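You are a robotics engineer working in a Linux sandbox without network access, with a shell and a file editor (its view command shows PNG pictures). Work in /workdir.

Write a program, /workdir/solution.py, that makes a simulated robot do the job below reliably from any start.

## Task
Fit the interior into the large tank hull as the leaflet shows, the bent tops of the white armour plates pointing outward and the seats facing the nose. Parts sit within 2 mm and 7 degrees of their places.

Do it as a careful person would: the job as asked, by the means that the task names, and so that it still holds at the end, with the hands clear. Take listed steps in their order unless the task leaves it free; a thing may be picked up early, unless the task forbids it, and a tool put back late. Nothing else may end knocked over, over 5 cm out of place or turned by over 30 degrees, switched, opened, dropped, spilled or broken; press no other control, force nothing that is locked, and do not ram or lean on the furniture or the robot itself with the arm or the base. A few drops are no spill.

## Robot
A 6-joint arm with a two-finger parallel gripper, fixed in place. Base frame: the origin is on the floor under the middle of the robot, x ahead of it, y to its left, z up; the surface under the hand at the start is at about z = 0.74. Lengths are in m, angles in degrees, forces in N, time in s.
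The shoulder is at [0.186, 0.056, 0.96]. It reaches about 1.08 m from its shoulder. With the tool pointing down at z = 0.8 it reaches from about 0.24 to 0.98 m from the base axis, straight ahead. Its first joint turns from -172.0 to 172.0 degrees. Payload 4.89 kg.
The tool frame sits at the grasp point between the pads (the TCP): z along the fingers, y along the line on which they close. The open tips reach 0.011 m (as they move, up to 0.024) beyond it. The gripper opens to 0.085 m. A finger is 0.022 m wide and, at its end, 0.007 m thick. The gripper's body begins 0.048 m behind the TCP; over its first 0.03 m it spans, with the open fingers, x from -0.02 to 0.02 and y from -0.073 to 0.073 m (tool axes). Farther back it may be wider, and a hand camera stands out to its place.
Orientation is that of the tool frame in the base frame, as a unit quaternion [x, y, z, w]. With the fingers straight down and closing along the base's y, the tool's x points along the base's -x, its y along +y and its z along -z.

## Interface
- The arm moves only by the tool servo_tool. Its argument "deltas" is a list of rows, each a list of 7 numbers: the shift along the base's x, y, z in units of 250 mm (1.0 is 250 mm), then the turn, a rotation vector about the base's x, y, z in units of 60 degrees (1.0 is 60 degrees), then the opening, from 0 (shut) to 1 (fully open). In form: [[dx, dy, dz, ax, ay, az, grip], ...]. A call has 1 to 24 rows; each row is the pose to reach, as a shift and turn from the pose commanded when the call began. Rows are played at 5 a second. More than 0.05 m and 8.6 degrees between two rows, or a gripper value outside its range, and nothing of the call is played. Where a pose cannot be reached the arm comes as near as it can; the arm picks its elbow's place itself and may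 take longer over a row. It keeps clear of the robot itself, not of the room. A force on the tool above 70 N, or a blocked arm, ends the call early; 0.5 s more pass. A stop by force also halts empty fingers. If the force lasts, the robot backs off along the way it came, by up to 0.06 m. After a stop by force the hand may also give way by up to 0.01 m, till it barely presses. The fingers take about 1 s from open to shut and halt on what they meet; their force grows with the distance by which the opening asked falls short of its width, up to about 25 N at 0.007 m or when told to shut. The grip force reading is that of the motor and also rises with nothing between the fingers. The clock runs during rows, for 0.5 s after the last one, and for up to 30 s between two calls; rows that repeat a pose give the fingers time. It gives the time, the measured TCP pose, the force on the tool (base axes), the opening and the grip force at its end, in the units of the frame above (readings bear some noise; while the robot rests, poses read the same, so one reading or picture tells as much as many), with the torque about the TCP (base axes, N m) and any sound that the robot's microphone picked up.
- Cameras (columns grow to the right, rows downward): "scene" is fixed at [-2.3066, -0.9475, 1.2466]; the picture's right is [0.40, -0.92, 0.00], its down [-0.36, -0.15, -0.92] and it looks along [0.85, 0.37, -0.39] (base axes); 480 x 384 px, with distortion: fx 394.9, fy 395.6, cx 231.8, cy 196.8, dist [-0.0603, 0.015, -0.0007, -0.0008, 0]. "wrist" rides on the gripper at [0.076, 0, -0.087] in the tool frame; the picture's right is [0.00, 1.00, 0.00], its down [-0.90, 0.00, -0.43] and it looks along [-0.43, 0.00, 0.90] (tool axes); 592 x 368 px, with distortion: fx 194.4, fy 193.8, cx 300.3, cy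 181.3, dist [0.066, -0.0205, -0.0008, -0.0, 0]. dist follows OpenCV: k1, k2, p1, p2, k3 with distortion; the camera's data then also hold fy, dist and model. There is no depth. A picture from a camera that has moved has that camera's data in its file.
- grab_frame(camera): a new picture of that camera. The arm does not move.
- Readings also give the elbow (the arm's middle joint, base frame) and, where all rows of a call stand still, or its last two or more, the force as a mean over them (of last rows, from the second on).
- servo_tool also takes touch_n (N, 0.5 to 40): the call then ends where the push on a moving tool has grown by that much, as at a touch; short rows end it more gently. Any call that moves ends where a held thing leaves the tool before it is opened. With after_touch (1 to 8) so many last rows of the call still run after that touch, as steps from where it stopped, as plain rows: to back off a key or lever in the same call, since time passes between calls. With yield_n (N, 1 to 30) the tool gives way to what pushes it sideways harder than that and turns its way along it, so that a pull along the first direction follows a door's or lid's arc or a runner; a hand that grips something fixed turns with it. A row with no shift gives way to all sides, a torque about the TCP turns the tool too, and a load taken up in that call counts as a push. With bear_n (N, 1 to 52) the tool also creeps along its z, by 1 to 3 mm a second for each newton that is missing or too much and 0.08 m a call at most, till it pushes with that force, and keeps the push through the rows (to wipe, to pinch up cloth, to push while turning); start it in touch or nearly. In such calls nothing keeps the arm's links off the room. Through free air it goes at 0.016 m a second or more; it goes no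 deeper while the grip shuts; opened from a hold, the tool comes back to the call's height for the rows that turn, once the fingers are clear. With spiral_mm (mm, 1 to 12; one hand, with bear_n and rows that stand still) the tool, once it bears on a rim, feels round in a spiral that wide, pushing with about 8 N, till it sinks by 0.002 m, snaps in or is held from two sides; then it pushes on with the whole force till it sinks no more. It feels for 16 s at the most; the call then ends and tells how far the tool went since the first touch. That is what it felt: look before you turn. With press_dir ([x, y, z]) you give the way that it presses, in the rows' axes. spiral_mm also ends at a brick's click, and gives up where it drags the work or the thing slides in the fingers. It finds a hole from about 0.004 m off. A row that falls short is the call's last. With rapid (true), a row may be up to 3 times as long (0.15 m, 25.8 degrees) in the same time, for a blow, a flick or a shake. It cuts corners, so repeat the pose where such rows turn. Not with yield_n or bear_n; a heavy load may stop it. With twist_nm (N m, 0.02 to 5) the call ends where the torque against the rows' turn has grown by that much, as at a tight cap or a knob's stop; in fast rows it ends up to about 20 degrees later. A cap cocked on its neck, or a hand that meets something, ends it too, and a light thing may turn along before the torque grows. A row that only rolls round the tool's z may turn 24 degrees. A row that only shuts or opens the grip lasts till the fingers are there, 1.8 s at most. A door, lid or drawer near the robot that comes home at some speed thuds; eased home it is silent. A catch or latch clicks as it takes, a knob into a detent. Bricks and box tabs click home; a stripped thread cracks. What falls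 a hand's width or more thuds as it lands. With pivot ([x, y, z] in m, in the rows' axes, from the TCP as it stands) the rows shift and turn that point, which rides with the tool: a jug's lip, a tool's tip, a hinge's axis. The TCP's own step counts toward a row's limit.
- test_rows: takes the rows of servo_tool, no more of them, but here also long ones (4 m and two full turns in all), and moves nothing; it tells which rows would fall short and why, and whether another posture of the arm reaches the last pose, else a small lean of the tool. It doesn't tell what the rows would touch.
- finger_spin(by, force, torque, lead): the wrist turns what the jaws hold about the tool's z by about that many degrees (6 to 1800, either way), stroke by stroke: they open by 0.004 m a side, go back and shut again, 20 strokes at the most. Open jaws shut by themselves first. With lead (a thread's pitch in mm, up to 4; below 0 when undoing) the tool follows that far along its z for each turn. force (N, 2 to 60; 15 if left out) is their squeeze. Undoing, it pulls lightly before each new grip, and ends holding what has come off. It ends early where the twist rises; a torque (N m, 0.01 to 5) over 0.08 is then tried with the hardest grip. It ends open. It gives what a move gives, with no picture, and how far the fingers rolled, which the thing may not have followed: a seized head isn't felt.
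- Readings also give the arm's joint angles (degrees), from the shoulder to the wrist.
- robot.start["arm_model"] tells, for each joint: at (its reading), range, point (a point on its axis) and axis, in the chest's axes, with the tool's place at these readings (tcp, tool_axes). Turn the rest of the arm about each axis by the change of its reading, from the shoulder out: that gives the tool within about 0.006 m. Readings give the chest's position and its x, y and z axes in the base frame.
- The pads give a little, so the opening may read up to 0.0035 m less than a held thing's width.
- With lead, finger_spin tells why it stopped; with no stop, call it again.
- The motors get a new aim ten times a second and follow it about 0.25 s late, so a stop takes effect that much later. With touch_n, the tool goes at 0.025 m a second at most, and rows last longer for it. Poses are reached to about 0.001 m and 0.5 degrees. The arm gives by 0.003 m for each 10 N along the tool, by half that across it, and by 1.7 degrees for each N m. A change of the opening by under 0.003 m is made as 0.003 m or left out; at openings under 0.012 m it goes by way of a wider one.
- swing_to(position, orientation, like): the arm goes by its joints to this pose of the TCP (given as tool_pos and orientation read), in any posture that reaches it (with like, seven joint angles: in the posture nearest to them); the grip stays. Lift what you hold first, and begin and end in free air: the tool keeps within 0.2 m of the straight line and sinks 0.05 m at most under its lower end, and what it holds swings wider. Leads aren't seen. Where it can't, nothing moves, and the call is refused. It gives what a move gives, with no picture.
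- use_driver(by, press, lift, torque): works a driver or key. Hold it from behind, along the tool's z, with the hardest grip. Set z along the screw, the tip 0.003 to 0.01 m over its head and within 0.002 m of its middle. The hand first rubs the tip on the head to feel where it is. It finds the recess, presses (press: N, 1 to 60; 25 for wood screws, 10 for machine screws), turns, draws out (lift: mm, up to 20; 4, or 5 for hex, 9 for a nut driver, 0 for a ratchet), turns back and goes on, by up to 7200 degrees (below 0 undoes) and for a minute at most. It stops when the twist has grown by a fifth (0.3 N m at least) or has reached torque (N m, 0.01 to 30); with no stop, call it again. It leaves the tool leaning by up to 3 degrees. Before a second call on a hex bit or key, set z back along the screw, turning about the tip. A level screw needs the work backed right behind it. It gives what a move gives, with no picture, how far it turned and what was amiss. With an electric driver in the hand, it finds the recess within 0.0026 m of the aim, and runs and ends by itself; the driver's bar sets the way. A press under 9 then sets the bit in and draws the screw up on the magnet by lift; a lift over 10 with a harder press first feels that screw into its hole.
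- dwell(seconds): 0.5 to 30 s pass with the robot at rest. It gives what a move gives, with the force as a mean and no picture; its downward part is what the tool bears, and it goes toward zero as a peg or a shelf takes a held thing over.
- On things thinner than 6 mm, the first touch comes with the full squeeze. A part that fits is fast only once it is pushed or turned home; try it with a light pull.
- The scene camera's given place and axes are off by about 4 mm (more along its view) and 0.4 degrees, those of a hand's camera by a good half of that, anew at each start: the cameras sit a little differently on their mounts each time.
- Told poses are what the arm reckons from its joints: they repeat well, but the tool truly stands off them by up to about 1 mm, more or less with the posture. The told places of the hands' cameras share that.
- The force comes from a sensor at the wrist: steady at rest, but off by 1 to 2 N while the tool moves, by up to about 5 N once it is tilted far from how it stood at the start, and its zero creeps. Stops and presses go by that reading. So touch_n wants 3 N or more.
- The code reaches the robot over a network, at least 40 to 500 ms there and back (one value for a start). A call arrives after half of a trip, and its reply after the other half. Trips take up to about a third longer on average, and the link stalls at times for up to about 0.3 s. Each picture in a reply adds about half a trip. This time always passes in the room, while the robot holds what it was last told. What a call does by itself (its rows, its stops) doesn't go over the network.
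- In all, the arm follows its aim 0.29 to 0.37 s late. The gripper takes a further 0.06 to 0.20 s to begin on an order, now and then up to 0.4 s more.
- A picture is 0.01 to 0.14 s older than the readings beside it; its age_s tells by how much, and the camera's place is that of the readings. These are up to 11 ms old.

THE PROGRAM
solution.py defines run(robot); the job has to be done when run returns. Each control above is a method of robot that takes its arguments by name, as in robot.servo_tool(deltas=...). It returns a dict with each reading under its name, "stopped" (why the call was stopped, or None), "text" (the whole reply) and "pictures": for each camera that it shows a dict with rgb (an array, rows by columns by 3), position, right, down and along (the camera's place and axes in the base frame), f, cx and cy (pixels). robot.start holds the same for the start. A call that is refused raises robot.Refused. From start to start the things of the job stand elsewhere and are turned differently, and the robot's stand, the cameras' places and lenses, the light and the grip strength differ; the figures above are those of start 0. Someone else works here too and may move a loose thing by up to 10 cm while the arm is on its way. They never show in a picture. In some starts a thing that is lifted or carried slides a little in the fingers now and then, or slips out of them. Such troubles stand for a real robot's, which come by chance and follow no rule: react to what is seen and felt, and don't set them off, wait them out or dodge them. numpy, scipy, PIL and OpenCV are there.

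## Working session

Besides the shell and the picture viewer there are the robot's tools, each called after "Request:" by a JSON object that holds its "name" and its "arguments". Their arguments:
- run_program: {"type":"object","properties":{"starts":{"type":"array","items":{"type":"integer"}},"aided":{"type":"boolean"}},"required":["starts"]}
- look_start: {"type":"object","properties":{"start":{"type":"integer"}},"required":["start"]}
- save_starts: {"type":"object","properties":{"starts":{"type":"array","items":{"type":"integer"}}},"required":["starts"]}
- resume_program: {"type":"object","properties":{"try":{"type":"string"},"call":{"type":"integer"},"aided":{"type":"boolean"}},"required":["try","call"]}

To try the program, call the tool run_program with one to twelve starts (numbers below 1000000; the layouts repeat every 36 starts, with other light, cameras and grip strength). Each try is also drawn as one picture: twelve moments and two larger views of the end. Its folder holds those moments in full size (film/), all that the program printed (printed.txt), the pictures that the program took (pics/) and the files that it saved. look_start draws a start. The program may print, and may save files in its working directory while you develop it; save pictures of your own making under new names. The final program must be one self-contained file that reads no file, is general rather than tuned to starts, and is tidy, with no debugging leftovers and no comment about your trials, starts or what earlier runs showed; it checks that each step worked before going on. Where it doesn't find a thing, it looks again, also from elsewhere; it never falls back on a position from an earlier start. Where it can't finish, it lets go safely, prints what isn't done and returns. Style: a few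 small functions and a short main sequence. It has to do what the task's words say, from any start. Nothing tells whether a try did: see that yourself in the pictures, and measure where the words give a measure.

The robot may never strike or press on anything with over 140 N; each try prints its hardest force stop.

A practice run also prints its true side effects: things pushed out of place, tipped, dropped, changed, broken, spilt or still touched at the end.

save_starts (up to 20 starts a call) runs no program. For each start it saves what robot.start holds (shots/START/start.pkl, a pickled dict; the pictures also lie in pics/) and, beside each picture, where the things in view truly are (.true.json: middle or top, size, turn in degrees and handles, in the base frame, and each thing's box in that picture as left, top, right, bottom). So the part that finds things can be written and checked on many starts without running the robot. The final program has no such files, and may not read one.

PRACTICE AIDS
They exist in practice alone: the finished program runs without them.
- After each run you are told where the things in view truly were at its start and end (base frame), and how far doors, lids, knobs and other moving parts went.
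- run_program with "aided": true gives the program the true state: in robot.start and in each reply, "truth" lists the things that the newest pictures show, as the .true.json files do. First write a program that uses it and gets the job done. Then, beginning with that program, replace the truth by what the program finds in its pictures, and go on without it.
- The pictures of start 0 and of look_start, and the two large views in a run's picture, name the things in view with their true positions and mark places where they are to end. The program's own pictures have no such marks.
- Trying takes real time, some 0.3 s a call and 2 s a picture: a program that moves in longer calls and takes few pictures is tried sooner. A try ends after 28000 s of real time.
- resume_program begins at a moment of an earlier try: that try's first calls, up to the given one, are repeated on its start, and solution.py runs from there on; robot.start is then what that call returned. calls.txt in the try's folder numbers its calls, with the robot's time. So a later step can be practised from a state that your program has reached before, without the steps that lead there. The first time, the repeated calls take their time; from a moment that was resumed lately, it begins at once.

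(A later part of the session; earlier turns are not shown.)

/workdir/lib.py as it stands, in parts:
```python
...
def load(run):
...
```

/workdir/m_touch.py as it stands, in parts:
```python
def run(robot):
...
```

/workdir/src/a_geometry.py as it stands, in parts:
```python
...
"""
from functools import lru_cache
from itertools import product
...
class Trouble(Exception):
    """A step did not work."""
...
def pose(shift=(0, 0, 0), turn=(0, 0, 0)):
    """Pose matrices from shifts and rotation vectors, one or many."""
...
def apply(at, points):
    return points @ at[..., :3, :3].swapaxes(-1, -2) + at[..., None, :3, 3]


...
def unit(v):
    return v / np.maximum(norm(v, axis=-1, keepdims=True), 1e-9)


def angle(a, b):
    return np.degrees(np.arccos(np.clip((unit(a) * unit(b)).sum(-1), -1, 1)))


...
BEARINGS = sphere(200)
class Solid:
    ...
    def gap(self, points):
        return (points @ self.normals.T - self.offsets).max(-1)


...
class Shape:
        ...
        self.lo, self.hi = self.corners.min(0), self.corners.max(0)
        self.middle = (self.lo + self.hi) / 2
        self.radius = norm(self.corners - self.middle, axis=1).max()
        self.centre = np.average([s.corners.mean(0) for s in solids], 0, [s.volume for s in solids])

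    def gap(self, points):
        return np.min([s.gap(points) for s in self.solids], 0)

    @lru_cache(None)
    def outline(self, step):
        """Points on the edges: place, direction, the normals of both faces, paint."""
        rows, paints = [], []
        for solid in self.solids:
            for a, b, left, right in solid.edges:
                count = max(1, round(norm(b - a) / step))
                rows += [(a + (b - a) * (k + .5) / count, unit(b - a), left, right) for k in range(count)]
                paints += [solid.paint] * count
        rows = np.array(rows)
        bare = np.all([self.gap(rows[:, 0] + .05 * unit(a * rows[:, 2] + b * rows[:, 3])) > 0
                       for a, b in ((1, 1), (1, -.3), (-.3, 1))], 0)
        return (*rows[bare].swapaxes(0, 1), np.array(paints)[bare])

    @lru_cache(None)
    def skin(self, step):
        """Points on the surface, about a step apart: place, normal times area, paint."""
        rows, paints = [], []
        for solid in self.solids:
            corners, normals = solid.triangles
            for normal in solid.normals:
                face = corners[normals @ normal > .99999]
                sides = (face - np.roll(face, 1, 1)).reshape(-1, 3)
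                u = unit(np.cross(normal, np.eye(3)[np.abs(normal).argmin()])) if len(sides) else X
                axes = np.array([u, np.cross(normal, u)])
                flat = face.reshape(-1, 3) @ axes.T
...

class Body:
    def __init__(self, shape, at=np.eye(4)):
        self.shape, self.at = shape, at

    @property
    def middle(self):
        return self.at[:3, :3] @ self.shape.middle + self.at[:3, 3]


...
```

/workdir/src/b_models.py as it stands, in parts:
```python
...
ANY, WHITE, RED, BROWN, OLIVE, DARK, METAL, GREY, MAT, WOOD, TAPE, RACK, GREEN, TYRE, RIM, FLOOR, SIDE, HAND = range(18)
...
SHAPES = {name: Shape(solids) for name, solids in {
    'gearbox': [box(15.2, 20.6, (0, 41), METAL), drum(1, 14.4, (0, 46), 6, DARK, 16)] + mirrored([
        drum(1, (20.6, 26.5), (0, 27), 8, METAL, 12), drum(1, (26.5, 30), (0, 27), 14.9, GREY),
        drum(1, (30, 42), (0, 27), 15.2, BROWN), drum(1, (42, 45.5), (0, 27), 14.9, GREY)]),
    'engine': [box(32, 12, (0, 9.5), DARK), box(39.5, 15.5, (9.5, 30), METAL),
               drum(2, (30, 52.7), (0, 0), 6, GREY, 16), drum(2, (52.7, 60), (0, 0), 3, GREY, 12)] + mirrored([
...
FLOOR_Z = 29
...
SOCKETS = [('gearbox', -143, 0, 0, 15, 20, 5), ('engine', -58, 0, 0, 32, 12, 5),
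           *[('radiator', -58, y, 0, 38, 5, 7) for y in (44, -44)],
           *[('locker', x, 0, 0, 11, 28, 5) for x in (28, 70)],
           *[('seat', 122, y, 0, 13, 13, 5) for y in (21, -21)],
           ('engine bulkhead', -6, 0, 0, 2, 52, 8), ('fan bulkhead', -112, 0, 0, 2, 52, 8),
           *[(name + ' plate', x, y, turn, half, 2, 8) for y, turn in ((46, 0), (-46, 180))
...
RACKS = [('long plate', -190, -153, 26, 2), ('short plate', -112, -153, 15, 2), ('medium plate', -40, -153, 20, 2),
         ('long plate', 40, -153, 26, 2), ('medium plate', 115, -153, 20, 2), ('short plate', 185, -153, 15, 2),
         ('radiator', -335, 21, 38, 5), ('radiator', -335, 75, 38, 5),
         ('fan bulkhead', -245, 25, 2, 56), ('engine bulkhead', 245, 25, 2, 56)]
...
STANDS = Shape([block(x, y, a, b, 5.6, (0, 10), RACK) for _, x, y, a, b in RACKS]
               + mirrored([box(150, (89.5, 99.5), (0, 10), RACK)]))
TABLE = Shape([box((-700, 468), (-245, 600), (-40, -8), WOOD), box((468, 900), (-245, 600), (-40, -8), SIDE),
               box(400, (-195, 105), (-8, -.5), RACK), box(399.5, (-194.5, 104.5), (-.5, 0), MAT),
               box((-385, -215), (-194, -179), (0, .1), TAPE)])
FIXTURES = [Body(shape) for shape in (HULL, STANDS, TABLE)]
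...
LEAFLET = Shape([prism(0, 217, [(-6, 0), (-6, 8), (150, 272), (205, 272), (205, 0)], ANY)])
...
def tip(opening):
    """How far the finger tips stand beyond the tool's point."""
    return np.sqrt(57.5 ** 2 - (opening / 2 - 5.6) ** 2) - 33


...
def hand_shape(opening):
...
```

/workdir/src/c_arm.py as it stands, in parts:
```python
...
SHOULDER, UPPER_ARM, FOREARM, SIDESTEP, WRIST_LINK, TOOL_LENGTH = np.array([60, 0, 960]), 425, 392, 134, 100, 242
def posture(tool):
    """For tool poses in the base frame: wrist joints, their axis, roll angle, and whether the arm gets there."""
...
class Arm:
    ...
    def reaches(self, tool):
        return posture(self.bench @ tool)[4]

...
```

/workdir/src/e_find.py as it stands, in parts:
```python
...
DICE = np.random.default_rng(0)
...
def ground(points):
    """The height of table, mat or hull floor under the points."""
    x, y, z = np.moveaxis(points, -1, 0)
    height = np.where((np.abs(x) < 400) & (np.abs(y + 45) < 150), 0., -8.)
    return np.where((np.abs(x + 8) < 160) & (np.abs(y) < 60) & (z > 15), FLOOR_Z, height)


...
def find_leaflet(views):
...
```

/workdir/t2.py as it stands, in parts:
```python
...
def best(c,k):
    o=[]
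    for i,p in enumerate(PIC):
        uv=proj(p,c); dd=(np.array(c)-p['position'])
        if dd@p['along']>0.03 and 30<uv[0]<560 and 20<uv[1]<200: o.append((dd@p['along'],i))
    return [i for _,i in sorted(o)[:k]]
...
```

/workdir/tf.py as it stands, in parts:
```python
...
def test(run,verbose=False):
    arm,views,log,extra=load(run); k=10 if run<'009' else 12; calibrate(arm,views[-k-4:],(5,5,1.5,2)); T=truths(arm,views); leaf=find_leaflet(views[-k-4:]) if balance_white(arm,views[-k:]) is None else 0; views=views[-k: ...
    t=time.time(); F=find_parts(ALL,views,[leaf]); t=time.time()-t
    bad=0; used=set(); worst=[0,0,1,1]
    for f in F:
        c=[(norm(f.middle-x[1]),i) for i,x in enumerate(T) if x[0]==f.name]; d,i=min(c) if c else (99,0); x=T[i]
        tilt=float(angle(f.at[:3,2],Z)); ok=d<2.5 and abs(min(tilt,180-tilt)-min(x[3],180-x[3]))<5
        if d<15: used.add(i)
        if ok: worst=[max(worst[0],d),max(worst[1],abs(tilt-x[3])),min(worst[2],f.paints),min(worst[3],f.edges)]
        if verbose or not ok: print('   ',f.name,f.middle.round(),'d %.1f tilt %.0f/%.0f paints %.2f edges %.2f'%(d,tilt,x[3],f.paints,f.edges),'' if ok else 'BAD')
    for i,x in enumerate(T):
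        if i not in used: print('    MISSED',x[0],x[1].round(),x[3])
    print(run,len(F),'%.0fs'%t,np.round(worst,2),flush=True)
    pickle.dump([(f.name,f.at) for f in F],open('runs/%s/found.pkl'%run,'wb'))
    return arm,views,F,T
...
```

View /workdir/v/a.png

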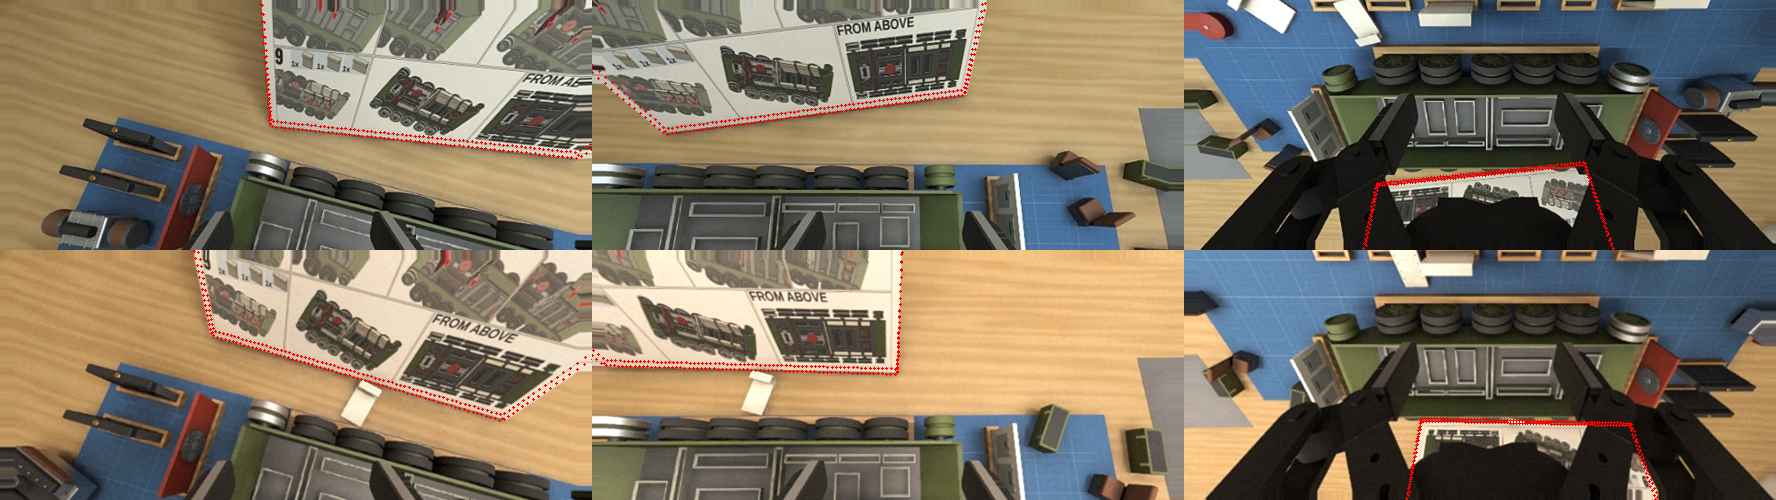

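```bash
cd /workdir; python3 - <<'E'
p='src/a_geometry.py'; s=open(p).read()
a=s.index('    @lru_cache(None)\n    def rests'); b=s.index('class Body:')
s=s[:a]+'''    @lru_cache(None)
    def rests(self, tilt=0):
        """The turns in which it lies still on a flat top, even if that is tilted so much."""
        faces, sides = ConvexHull(self.corners - self.centre).equations, []

        def lands(down):
            return faces[(down @ faces[:, :3].T / -faces[:, 3]).argmax(-1), :3]

        for down in (-Z, X, -X, Y, -Y, Z):
            for _ in range(6):
                down = lands(down)
            tilted = down + np.tan(np.radians(tilt)) * unit(np.cross(BEARINGS, down))
            if all(angle(down, side) > 15 for side in sides) and angle(lands(tilted), down).max() < 1:
                sides.append(down)
        return np.array([pose(turn=unit(np.cross(down + 1e-6 * Y, -Z)) * angle(down, -Z)) for down in sides])


'''+s[b:]
open(p,'w').write(s)
E
cat > src/f_plan.py <<'E'


# ---------------------------------------------------------------- planning how to take and set down a part

def plate_faces(half):
    return [(Y, (0, 4.4, 51), 12.8, 5, 0), (X, (0, 4.4, 51), 2 * half, 5, 0), (X, (0, 0, 30), 2 * half, 2, 1),
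            (X, (0, 0, 9), 2 * half, 2, 2), (Z, (0, 0, 28), 56, 2, 1), (Y, (0, 0, 25), 4, 8, 2)]


BULKHEAD_FACES = [(X, (0, y, z), 4, 5, 1) for y, z in ((-34, 47), (34, 47), (-46, 27), (46, 27))] + [
    (Z, (0, y, 27), 54, 2, 1) for y in (-44, 0, 44)]

# Faces that the pads can press: closing axis, middle, distance apart, half size, and how much worse than the best.
FACES = {
    'gearbox': [(X, (0, 0, 30), 30.4, 10, 0), (X, (0, 0, 18), 30.4, 10, .5), (Z, (0, 0, 26), 52, 1, 1)],
    'engine': [(Y, (0, 0, 38), 45.8, 4, 0), (X, (0, 0, 21), 79, 8, 2)],
    'air cleaner': [(pose(turn=a * Z)[:3, 0], (0, 0, 9), 34, 2, 0) for a in range(0, 180, 45)],
    'radiator': [(Y, (0, 0, 47), 9.6, 6, 0), (X, (0, 0, 44), 76, 4, 2), (X, (0, 0, 27), 76, 4, 2)],
    'locker': [(X, (0, 0, 13), 22, 7, 0), (Y, (0, 0, 10), 56, 8, .5), (Z, (0, 0, 10.4), 20.9, 8, .5)],
    'seat': [(Y, (-9, 0, 32), 25.6, 3, .3), (Y, (-5, 0, 13), 26, 5, 0), (X, (-9.6, 0, 35), 6.8, 5, .5),
             (X, (0, 0, 8), 26, 4, 1)],
    'fan bulkhead': [(X, (0, 0, 43), 8.8, 5, 0), *BULKHEAD_FACES],
    'engine bulkhead': [(X, (0, 0, 46), 4.6, 7, 0), *BULKHEAD_FACES],
    'long plate': plate_faces(26), 'medium plate': plate_faces(20), 'short plate': plate_faces(15)}

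STANDOFF, MOVE_COST, BLOCKED_COST = 45, 6, 30

Grip = namedtuple('Grip', 'at width cost')
Station = namedtuple('Station', 'at depth cost')
Step = namedtuple('Step', 'grip exit station blocker')


def opened(width):
    return int(np.clip(width + 7, 14, 85))


@lru_cache(1)
def grips_of(name):
    """Tool poses in the part's frame that touch it with the pads alone."""
    grips, edges = [], SHAPES[name].outline(5)[0]
    for axis, middle, width, size, penalty in FACES[name]:
        across = unit(np.cross(axis, Z + 1e-6 * X))
        frame = pose(middle)
        frame[:3, :3] = np.array([across, axis, np.cross(across, axis)]).T
        turn, aside, depth = np.array(list(product(np.arange(0, 360, 11.25), (-9, -5, 0, 5, 9), (1, 3, 6, 10, 15)))).T
        tools = frame @ pose(turn=np.outer(turn, Y)) @ pose(np.c_[aside, 0 * aside, depth - tip(width)])
        cost = penalty + 10 / (np.minimum(11 - np.abs(aside), depth) + size)
        bare = gap(apply(inv(tools), edges), [Body(hand_shape(round(width + 4)))], 2).min(1) > 1.2
        grips += [Grip(tool @ roll, width, c) for roll in pose(turn=[0 * Z, 180 * Z]) for tool, c in zip(tools[bare], cost[bare])]
    return grips


def arm_room(arm, tools, bodies):
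    """How much room the wrist's joints have at each tool pose; none where the arm does not get there."""
    centre, wrist, link, _, good = posture(arm.bench @ tools)
    side = unit(np.cross(link, (arm.bench @ tools)[:, :3, 2]))
    side *= np.sign(np.cross(centre - SHOULDER, side)[:, 2:])
    joints = apply(inv(arm.bench), np.stack([centre, wrist, wrist - SIDESTEP * side], 1))
    return np.where(good, gap(joints, bodies, 100).min(1) - 65, -99)


def room(shape, poses, bodies, reach=6, hollow=()):
    """The least distance between the shape at any of the poses and the bodies."""
    points = apply(poses, shape.outline(5)[0])
    least = gap(points, bodies, reach, hollow).min()
    lo, hi = points.min((0, 1)) - reach, points.max((0, 1)) + reach
    for body in bodies:
        edges, *_, paint = body.shape.outline(4)
        edges = apply(body.at, edges[~np.isin(paint, hollow)])
        edges = edges[((edges > lo) & (edges < hi)).all(1)]
        if len(edges):
            least = min(least, gap(apply(inv(poses), edges), [Body(shape)], reach).min())
    return least


def rising(exit):
    """The shifts on the way from where a part lies up into the open."""
    return pose([exit * k / 3 + 2 * Z for k in (1, 2, 3)] + [exit + z * Z for z in (6, 12, 20, 30, 42, 56, 72)])


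def way_out(part, bodies):
    """The sideways shift after which nothing is above the part."""
    exits = [0 * X] + [pose(turn=a * Z)[:3, 0] * far for far in (5, 12, 25, 40, 60) for a in range(0, 360, 45)]
    rooms = (room(part.shape, rising(exit) @ part.at, bodies, 1, (RACK, RIM)) for exit in exits)
    return next((exit for exit, free in zip(exits, rooms) if free > -1.2), 0 * X)


def free_spots(part, bodies, count=2):
    """The roomiest places on level ground, well apart from each other."""
    spots = np.array([(x, y, 0.) for x in range(-520, 400, 10) for y in range(-150, 60, 10)])
    spots[:, 2] = ground(spots)
    level = np.ptp(ground(spots[:, None] + (part.shape.radius + 8) * unit(BEARINGS[::10] * (1, 1, 0))), axis=1) == 0
    tall = [Body(STANDS, pose(20 * Z)), *(b for b in bodies if b.shape is not TABLE)]
    free = np.min([gap(spots + z * Z, tall, 110) for z in (5, 25)], 0)
    merit = np.where(level & (free > part.shape.radius + 10), free - norm(spots - part.middle, axis=1) / 25, -np.inf)
    chosen = []
    while len(chosen) < count and np.isfinite(merit.max()):
        chosen.append(spots[merit.argmax()])
        merit[norm(spots - chosen[-1], axis=1) < 150] = -np.inf
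    return chosen


def stopovers(part, bodies):
    """Where the part can be set down on its way: in an empty rack that fits it, or on free ground."""
    shape, stations = part.shape, []
    slab = shape.solids[0]
    turns = pose(turn=[0 * X, 90 * X, -90 * X, 180 * X]) if 'bulkhead' in part.name else np.eye(4)[None]
    for (_, x, y, *slot), turn, yaw in product(RACKS, turns, (0, 90, 180, 270)):
        at = pose(turn=yaw * Z) @ turn
        corners = apply(at, slab.corners)
        spare = slot - np.ptp(corners, axis=0)[:2] / 2
        at = pose((x, y, 0) - np.r_[corners.mean(0)[:2], corners[:, 2].min()]) @ at
        if np.abs(spare).min() < .3 and spare.min() > -.3 and room(shape, rising(0 * X) @ at, bodies, 4, (RACK,)) > 1.9:
            stations.append(Station(at, 10, .5 * (spare.max() < 2)))
    for spot, rest, yaw in product(free_spots(part, bodies), shape.rests(12), range(0, 360, 45)):
        at = pose(spot, yaw * Z) @ rest @ pose(-shape.middle)
        stations.append(Station(pose((spot[2] - apply(at, shape.corners)[:, 2].min()) * Z) @ at, 0, 0))
    return stations


def rough_costs(arm, station, grips, tools, corners, bodies):
    """What each grip costs at the station, judged by lean, reach and the room at the hand's corners."""
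    tools, cost = station.at @ tools, np.full(len(tools), np.inf)
    lean = angle(tools[:, :3, 2], -Z)
    k = np.flatnonzero((lean < 65) & (np.abs(tools[:, 2, 1]) < .6))
    k = k[arm.reaches(tools[k]) & arm.reaches(pose(90 * Z) @ tools[k])]
    points = apply(station.at, corners[k])
    over = (points[..., 2] - ground(points)).min(1)
    k, points, over = k[over > .7], points[over > .7], over[over > .7]
    if len(k):
        free = gap(points, [b for b in bodies if b.shape is not TABLE], 6).min(1)
        squint = angle(tools[k, :3, :3] @ (-.6, 0, .8), -Z)
        awkward = (lean[k] / (30 if station.depth else 45)) ** 2 + (squint / 60) ** 2
        cost[k] = np.where(free > .8, awkward + 3 / np.maximum(free, .8) + 1.5 / np.minimum(over, 4), np.inf)
    return cost


def exact_cost(arm, tool, width, exit, fixed, loose):
    """What the hand's way in and out adds to the cost, and the loose part that is in that way, if any."""
    back = tool @ pose(np.outer((0, -8, -18, -30, -STANDOFF), Z))
    path = np.vstack([back, pose([25 * Z, 55 * Z]) @ back[-1], rising(exit)[[2, 4, 6, 8]] @ tool])
    hand = hand_shape(opened(width))
    if arm_room(arm, path, fixed).min() < 0 or room(hand, path, [b for b in fixed if b.shape is TABLE]) < .5:
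        return np.inf, None
    free = room(hand, path, [b for b in fixed if b.shape is not TABLE])
    if free < .8:
        return np.inf, None
    tightest, blocker = min([(room(hand, path, [b]), b) for b in loose if norm(b.middle - tool[:3, 3]) < 200],
                            key=lambda pair: pair[0], default=(9, None))
    return (BLOCKED_COST, blocker) if tightest < .8 else (2. * (min(free, tightest) < 2.5), None)


def cheapest(cost, extra, goal):
    """The (station, grip) pairs of the cheapest chain of moves from station 0 to a goal."""
    to_go = np.where(goal, 0, np.inf)
    for _ in range(3):
        onward = cost + (to_go + extra)[:, None]
        held, next_station = onward.min(0), onward.argmin(0)
        to_go = np.where(goal, 0, (cost + held).min(1) + MOVE_COST)
    chain, here = [], 0
    while np.isfinite(to_go[0]) and not goal[here]:
        grip = (cost[here] + held).argmin()
        chain += [(here, grip), (next_station[grip], grip)]
        here = next_station[grip]
    return chain


def plan(arm, part, goals, fixed, loose, whim=0):
    """The first move toward one of the goals; without goals, to any stopover. Whim varies the choice."""
    grips = grips_of(part.name)
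    tools = np.array([g.at for g in grips])
    corners = np.float32([apply(g.at, hand_shape(opened(g.width)).corners) for g in grips])
    stations = [Station(part.at, 0, 0), *goals, *stopovers(part, fixed + loose)]
    goal = np.array([0 < k <= (len(goals) or len(stations)) for k in range(len(stations))])
    exit = way_out(part, fixed)
    cost = np.array([rough_costs(arm, station, grips, tools, corners, fixed) for station in stations])
    cost += np.array([g.cost for g in grips]) / 2 + whim * DICE.uniform(size=len(grips))
    blockers, extra = {}, np.array([station.cost for station in stations])
    for _ in range(1500):
        chain = cheapest(cost, extra, goal)
        fresh = [pair for pair in chain if pair not in blockers]
        if not fresh:
            break
        s, g = fresh[0]
        more, blockers[s, g] = exact_cost(arm, stations[s].at @ tools[g], grips[g].width, exit * (s == 0), fixed, loose)
        cost[s, g] += more
    if fresh or not chain:
        raise Trouble(f'no way was found to take the {part.name}')
    covers = [b for b in loose if room(part.shape, rising(exit)[3:] @ part.at, [b], 1) < -1]
    blocker = next(filter(None, covers + [blockers[pair] for pair in chain]), None)
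    return Step(grips[chain[0][1]], exit, stations[chain[1][0]], blocker), [(stations[s], grips[g], cost[s, g]) for s, g in chain], len(blockers)


def sockets():
    """The parts in the leaflet's order, each with the poses in which it may end."""
    for name, x, y, turn, *_, depth in SOCKETS:
        one_way = name == 'seat' or 'plate' in name
        yield name, [Station(pose((x, y, FLOOR_Z), (turn + a) * Z), depth, 0) for a in (0, 180)[:2 - one_way]]
        if name == 'engine':
            yield 'air cleaner', [Station(pose((x, y, FLOOR_Z + 52.7), a * Z), 7.3, 0) for a in range(0, 360, 45)]
E
sed -i 's/^from functools import lru_cache/from collections import namedtuple\nfrom functools import lru_cache/' src/a_geometry.py
python3 - <<'E'
p='/workdir/tf.py'; s=open(p).read()
s=s.replace("find_leaflet(views[-k-4:])","find_leaflet(views[-7:-5] if k==12 else [views[i] for i in (-10,-9,-6,-5,-4,-1)])")
s=s.replace("pickle.dump([(f.name,f.at) for f in F]","pickle.dump((arm.bench,leaf.at,[(f.name,f.at) for f in F])")
open(p,'w').write(s)
E
(python3 tf.py 009_start4 0 1 2 3 5 6 > o1.txt &  python3 tf.py 009_start17 7 8 9 10 11 > o2.txt; wait); cat o1.txt o2.txt
```

```text
[ 15. 177.  -8.] 8.0 [ 515.06 -587.4   747.02] -135.0 009_start4 17 42s [2.22 1.16 0.53 0.65]
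[ 71. 139.  -8.] 1.0 [ 445.47 -516.4   747.1 ] -135.04 008_start0 17 53s [1.84 1.87 0.52 0.69]
[-119.  176.   -8.] -10.0 [ 410.12 -621.77  747.64] -134.98     short plate [ 328. -169.    7.] d 690.9 tilt 92/90 paints 0.93 edges 0.86 BAD
008_start1 17 42s [1.27 1.05 0.55 0.7 ]
[ 64. 173.  -8.] -13.0 [ 445.98 -445.54  747.39] -135.0     gearbox [-336.  -67.   27.] d 0.8 tilt 6/0 paints 0.66 edges 0.63 BAD
    MISSED locker [459. -87.   3.] 0
    MISSED seat [458.   4.  15.] 0
008_start2 15 51s [1.7  2.72 0.61 0.72]
[ -6. 190.  -8.] 2.0 [ 516.24 -516.42  746.81] -134.99     gearbox [-394. -239.    9.] d 2.2 tilt 102/90 paints 0.39 edges 0.76 BAD
008_start3 17 54s [2.16 4.95 0.56 0.68]
[-56. 190.  -8.] 12.0 [ 374.71 -658.06  747.14] -135.01     short plate [-338. -189.    2.] d 5.5 tilt 82/90 paints 0.89 edges 0.99 BAD
008_start5 17 33s [1.8  2.82 0.56 0.64]
[ 23. 183.  -8.] -1.0 [ 480.67 -550.86  746.9 ] -134.97     radiator [-335.   21.   27.] d 2.6 tilt 0/0 paints 0.69 edges 0.70 BAD
    radiator [-335.   75.   26.] d 3.4 tilt 2/0 paints 0.66 edges 0.74 BAD
008_start6 17 65s [2.27 1.75 0.49 0.52]
[-84. 173.  -8.] -1.0 [ 515.59 -516.53  747.44] -134.99 009_start17 17 66s [1.68 2.52 0.46 0.6 ]
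[  5. 187.  -8.] 7.0 [ 444.76 -586.76  747.63] -135.02     medium plate [-192. -196.   -1.] d 8.4 tilt 73/107 paints 0.90 edges 0.66 BAD
008_start7 17 40s [1.43 1.23 0.57 0.64]
[-24. 174.  -8.] -11.0 [ 409.76 -550.55  746.92] -135.0     radiator [-335.   75.   26.] d 2.8 tilt 1/0 paints 0.71 edges 0.69 BAD
    medium plate [ 202. -175.    7.] d 4.5 tilt 75/74 paints 0.87 edges 0.51 BAD
008_start8 17 69s [2.47 1.86 0.48 0.61]
[ 35. 189.  -8.] -0.0 [ 480.58 -551.78  747.55] -135.01     medium plate [-271. -130.    6.] d 402.2 tilt 89/90 paints 0.71 edges 0.77 BAD
    short plate [ 125. -155.    7.] d 118.9 tilt 90/83 paints 0.93 edges 0.62 BAD
    MISSED medium plate [ 130. -155.    7.] 90
    MISSED short plate [-266. -130.    6.] 90
008_start9 17 41s [1.57 1.14 0.55 0.7 ]
[-115.  177.   -8.] -4.0 [ 445.87 -515.73  746.99] -135.01 008_start10 17 62s [2.24 2.4  0.46 0.71]
[ -4. 167.  -8.] 10.0 [ 480.66 -552.    746.87] -135.0 008_start11 17 36s [2.31 1.1  0.56 0.61]
```

```bash
cd /workdir; cat > tp.py <<'E'
from lib import *
class A:
    def __init__(s,b): s.bench=b
    reaches=Arm.reaches
def named(n,at):
    b=Body(SHAPES[n],at); b.name=n; return b
def desc(chain):
    o=[]
    for st,g,c in chain:
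        t=st.at@g.at; o.append('[%d,%d d%d w%.0f L%.0f h%.0f c%.1f]'%(*st.at[:2,3],st.depth,g.width,angle(t[:3,2],-Z),np.degrees(np.arctan2(t[1,0],t[0,0])),c))
    return ' '.join(o)
def test(run,only=None):
    bench,leaf,F=pickle.load(open('runs/%s/found.pkl'%run,'rb')); arm=A(bench)
    loose=[named(*f) for f in F]; fixed=FIXTURES+[Body(LEAFLET,leaf)]
    for name,goals in sockets():
        c=[p for p in loose if p.name==name]
        if not c: print('none',name); continue
        part=c[0]; loose.remove(part); t=time.time()
        if only is None or only in name:
          try:
            step,chain,n=plan(arm,part,goals,fixed,loose)
            print(run[-3:],name[:9],'t%.0f'%angle(part.at[:3,2],Z),'%.1fs n%d'%(time.time()-t,n),desc(chain),step.exit.round() if step.exit.any() else '',step.blocker and 'BLOCK '+step.blocker.name or '',flush=True)
          except Trouble as e: print(run[-3:],name,part.middle.round(),'FAIL %.1fs'%(time.time()-t),flush=True)
        fixed.append(named(name,goals[0].at))
if __name__=='__main__':
    for r in sys.argv[1:]:
        r,_,only=r.partition(':'); test(r if '_' in r else '008_start'+r,only or None)
E
python3 -c "
from lib import *
for n in SHAPES:
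    t=time.time(); print(n,len(grips_of(n)),len(SHAPES[n].rests()),[ (r[2,:3]).round(1).tolist() for r in SHAPES[n].rests(12)],round(time.time()-t,1))
" & python3 tp.py 0; wait
```

```text
rt0 gearbox t2 2.6s n2 [-394,-180 d0 w30 L12 h2 c1.4] [-143,0 d5 w30 L11 h-90 c1.5]  
gearbox 4424 6 [[-0.0, 0.0, 1.0], [-1.0, -0.0, 0.0], [1.0, -0.0, 0.0], [-0.0, -1.0, 0.0], [-0.0, 1.0, 0.0]] 0.7
engine 3200 6 [[-0.0, 0.0, 1.0], [-0.0, -1.0, 0.3], [-0.0, 1.0, 0.3]] 0.5
air cleaner 6400 6 [[-0.0, 0.0, 1.0], [-0.0, -0.0, -1.0]] 0.3
radiator 4592 6 [[-0.0, -1.0, 0.0], [-0.0, 1.0, 0.0]] 0.2
locker 4800 6 [[-0.0, 0.0, 1.0], [-1.0, -0.0, 0.0], [1.0, -0.0, 0.0], [-0.0, -1.0, 0.0], [-0.0, 1.0, 0.0], [-0.0, -0.0, -1.0]] 0.1
seat 5658 6 [[-0.0, 0.0, 1.0], [1.0, -0.0, 0.0], [-0.0, -1.0, -0.0], [-0.0, 1.0, -0.0], [-0.8, -0.0, -0.6]] 0.4
fan bulkhead 9422 6 [[-1.0, -0.0, 0.0], [1.0, -0.0, 0.0]] 0.6
engine bulkhead 10184 6 [[-1.0, -0.0, 0.0], [1.0, -0.0, 0.0]] 0.6
long plate 8298 6 [[-0.0, -1.0, 0.2], [-0.0, 1.0, 0.0]] 0.3
medium plate 8388 6 [[-0.0, -1.0, 0.2], [-0.0, 1.0, 0.0]] 0.3
short plate 8552 6 [[-0.0, -1.0, 0.2], [-0.0, 1.0, 0.0]] 0.2Traceback (most recent call last):
  File "/workdir/tp.py", line 27, in <module>
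    r,_,only=r.partition(':'); test(r if '_' in r else '008_start'+r,only or None)
                               ~~~~^^^^^^^^^^^^^^^^^^^^^^^^^^^^^^^^^^^^^^^^^^^^^^^
  File "/workdir/tp.py", line 21, in test
    step,chain,n=plan(arm,part,goals,fixed,loose)
                 ~~~~^^^^^^^^^^^^^^^^^^^^^^^^^^^^
  File "/workdir/src/f_plan.py", line 172, in plan
    corners = np.float32([apply(g.at, hand_shape(opened(g.width)).corners) for g in grips])
ValueError: setting an array element with a sequence. The requested array has an inhomogeneous shape after 1 dimensions. The detected shape was (3200,) + inhomogeneous part.
```

```bash
cd /workdir; python3 - <<'E'
p='/workdir/src/f_plan.py'; s=open(p).read()
s=s.replace("apply(g.at, hand_shape(opened(g.width)).corners) for g in grips]","apply(g.at, np.resize(hand_shape(opened(g.width)).corners, (96, 3))) for g in grips]")
s=s.replace("awkward = (lean[k] / (30 if station.depth else 45)) ** 2 + (squint / 60) ** 2","awkward = (lean[k] / (35 if station.depth else 50)) ** 2 + lean[k] / 90 + (squint / 60) ** 2")
open(p,'w').write(s)
E
python3 -c "
from lib import *
print([len(hand_shape(o).corners) for o in (14,40,60,85)], len(hand_shape(30).outline(5)[0]))"; python3 tp.py 0 > o1.txt & python3 tp.py 009_start17 >o2.txt; wait; cat o1.txt o2.txt
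```

```text
[96, 96, 96, 92] 791
rt0 gearbox t2 2.8s n2 [-394,-180 d0 w30 L2 h2 c1.5] [-143,0 d5 w30 L0 h-90 c1.5]  
rt0 engine t0 1.5s n2 [-338,-88 d0 w46 L0 h153 c1.6] [-58,0 d5 w46 L0 h0 c1.6]  
rt0 air clean t0 2.2s n2 [208,-126 d0 w34 L0 h-97 c1.9] [-58,0 d7 w34 L0 h90 c1.9]  
rt0 radiator t0 1.2s n2 [-334,20 d0 w10 L0 h0 c1.7] [-58,44 d7 w10 L0 h180 c1.9]  
rt0 radiator t1 0.9s n2 [-334,75 d0 w10 L1 h-0 c1.7] [-58,-44 d7 w10 L0 h180 c1.9]  
rt0 locker t11 6.0s n99 [388,118 d0 w56 L10 h39 c2.0] [28,0 d5 w56 L11 h180 c4.7]  
rt0 locker t0 2.8s n2 [448,62 d0 w22 L0 h104 c1.8] [70,0 d5 w22 L0 h90 c1.8]  
rt0 seat t1 2.3s n2 [297,0 d0 w26 L1 h-49 c1.8] [122,21 d5 w26 L0 h0 c1.8]  
rt0 seat t1 2.1s n2 [449,-98 d0 w7 L11 h-137 c1.8] [122,-21 d5 w7 L11 h-90 c1.8]  
rt0 engine bu t1 11.8s n474 [243,25 d0 w5 L1 h-90 c1.8] [-6,0 d8 w5 L0 h-90 c4.5]  
rt0 fan bulkh t0 2.9s n8 [-244,24 d0 w4 L0 h-90 c2.6] [-112,0 d8 w4 L0 h-90 c3.0]  
rt0 long plat t4 1.7s n2 [-190,-153 d0 w13 L12 h-1 c1.7] [30,46 d8 w13 L11 h180 c1.7]  
rt0 medium pl t79 2.6s n29 [-232,54 d0 w40 L33 h12 c3.4] [-469,70 d0 w40 L33 h-135 c3.4] [-469,70 d0 w40 L57 h45 c3.6] [-190,-153 d10 w40 L23 h-90 c3.2] [-190,-153 d10 w13 L0 h180 c1.6] [83,46 d8 w13 L0 h180 c1.8] [-12.   0.   0.] 
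rt0 short pla t89 2.9s n6 [-196,-117 d0 w30 L55 h18 c3.6] [115,-153 d10 w30 L34 h-90 c4.3] [115,-153 d10 w13 L11 h-180 c1.7] [126,46 d8 w13 L11 h0 c1.8]  
rt0 long plat t5 2.2s n2 [40,-153 d0 w13 L12 h179 c1.7] [30,-46 d8 w13 L11 h-0 c1.7]  
rt0 medium pl t89 3.2s n28 [196,-211 d0 w56 L1 h-121 c3.6] [-340,-122 d0 w56 L0 h-0 c3.6] [-340,-122 d0 w40 L56 h90 c3.6] [40,-153 d10 w40 L34 h90 c4.3] [40,-153 d10 w13 L0 h180 c1.6] [83,-46 d8 w13 L0 h-0 c1.8]  
rt0 short pla t90 3.6s n6 [357,-171 d0 w30 L34 h54 c3.9] [-245,25 d10 w30 L56 h-0 c4.9] [-245,25 d10 w13 L11 h-90 c1.7] [126,-46 d8 w13 L11 h-0 c1.8]  
t17 gearbox t13 2.3s n2 [-374,-206 d0 w30 L13 h91 c1.5] [-143,0 d5 w30 L0 h-90 c1.5]  
t17 engine t0 1.3s n2 [-391,-56 d0 w46 L0 h162 c1.6] [-58,0 d5 w46 L0 h0 c1.6]  
t17 air clean t23 2.7s n2 [287,-200 d0 w34 L23 h105 c2.0] [-58,0 d7 w34 L0 h-90 c1.9]  
t17 radiator t0 0.9s n2 [-334,21 d0 w10 L0 h0 c1.7] [-58,44 d7 w10 L0 h0 c1.9]  
t17 radiator t0 0.8s n2 [-334,75 d0 w10 L0 h0 c1.7] [-58,-44 d7 w10 L0 h0 c1.9]  
t17 locker t0 2.8s n2 [314,82 d0 w22 L0 h-115 c1.7] [28,0 d5 w22 L0 h-90 c1.8]  
t17 locker t0 3.1s n2 [439,54 d0 w22 L0 h85 c1.8] [70,0 d5 w22 L0 h90 c1.8]  
t17 seat t0 2.6s n2 [376,9 d0 w26 L0 h-30 c1.8] [122,21 d5 w26 L0 h180 c1.8]  
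t17 seat t1 1.7s n2 [387,-88 d0 w7 L1 h112 c1.8] [122,-21 d5 w7 L0 h90 c1.8]  
t17 engine bu t1 10.9s n456 [243,24 d0 w5 L1 h-90 c1.8] [-6,0 d8 w5 L0 h-90 c4.5]  
t17 fan bulkh t0 2.9s n8 [-244,25 d0 w4 L0 h-90 c2.6] [-112,0 d8 w4 L0 h-90 c3.0]  
t17 long plat t3 2.0s n2 [-190,-153 d0 w13 L12 h-1 c1.7] [30,46 d8 w13 L11 h180 c1.7]  
t17 medium pl t89 3.3s n66 [22,-183 d0 w56 L1 h-89 c33.8] [320,-122 d0 w56 L0 h-180 c3.6] [320,-122 d0 w40 L56 h90 c3.6] [-190,-153 d10 w40 L34 h-90 c4.3] [-190,-153 d10 w13 L0 h-0 c1.6] [83,46 d8 w13 L0 h180 c1.8]  BLOCK short plate
t17 short pla t66 3.9s n75 [90,-110 d0 w30 L21 h-89 c2.9] [-190,-153 d10 w30 L45 h-90 c3.8] [-190,-153 d10 w13 L11 h-180 c1.7] [126,46 d8 w13 L11 h0 c1.8]  
t17 long plat t4 2.2s n2 [40,-153 d0 w13 L12 h179 c1.7] [30,-46 d8 w13 L11 h-0 c1.7]  
t17 medium pl t89 3.4s n43 [-46,-180 d0 w56 L1 h-91 c3.8] [-340,-122 d0 w56 L0 h-180 c3.6] [-340,-122 d0 w40 L56 h90 c3.6] [-190,-153 d10 w40 L34 h-90 c4.3] [-190,-153 d10 w13 L0 h-0 c1.6] [83,-46 d8 w13 L0 h-0 c1.8]  
t17 short pla t90 3.3s n6 [-72,108 d0 w30 L0 h-106 c4.5] [-340,-122 d0 w30 L0 h90 c3.9] [-340,-122 d0 w30 L56 h90 c3.6] [-190,-153 d10 w30 L34 h-90 c4.3] [-190,-153 d10 w13 L11 h-0 c1.7] [126,-46 d8 w13 L11 h-0 c1.8]  
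```

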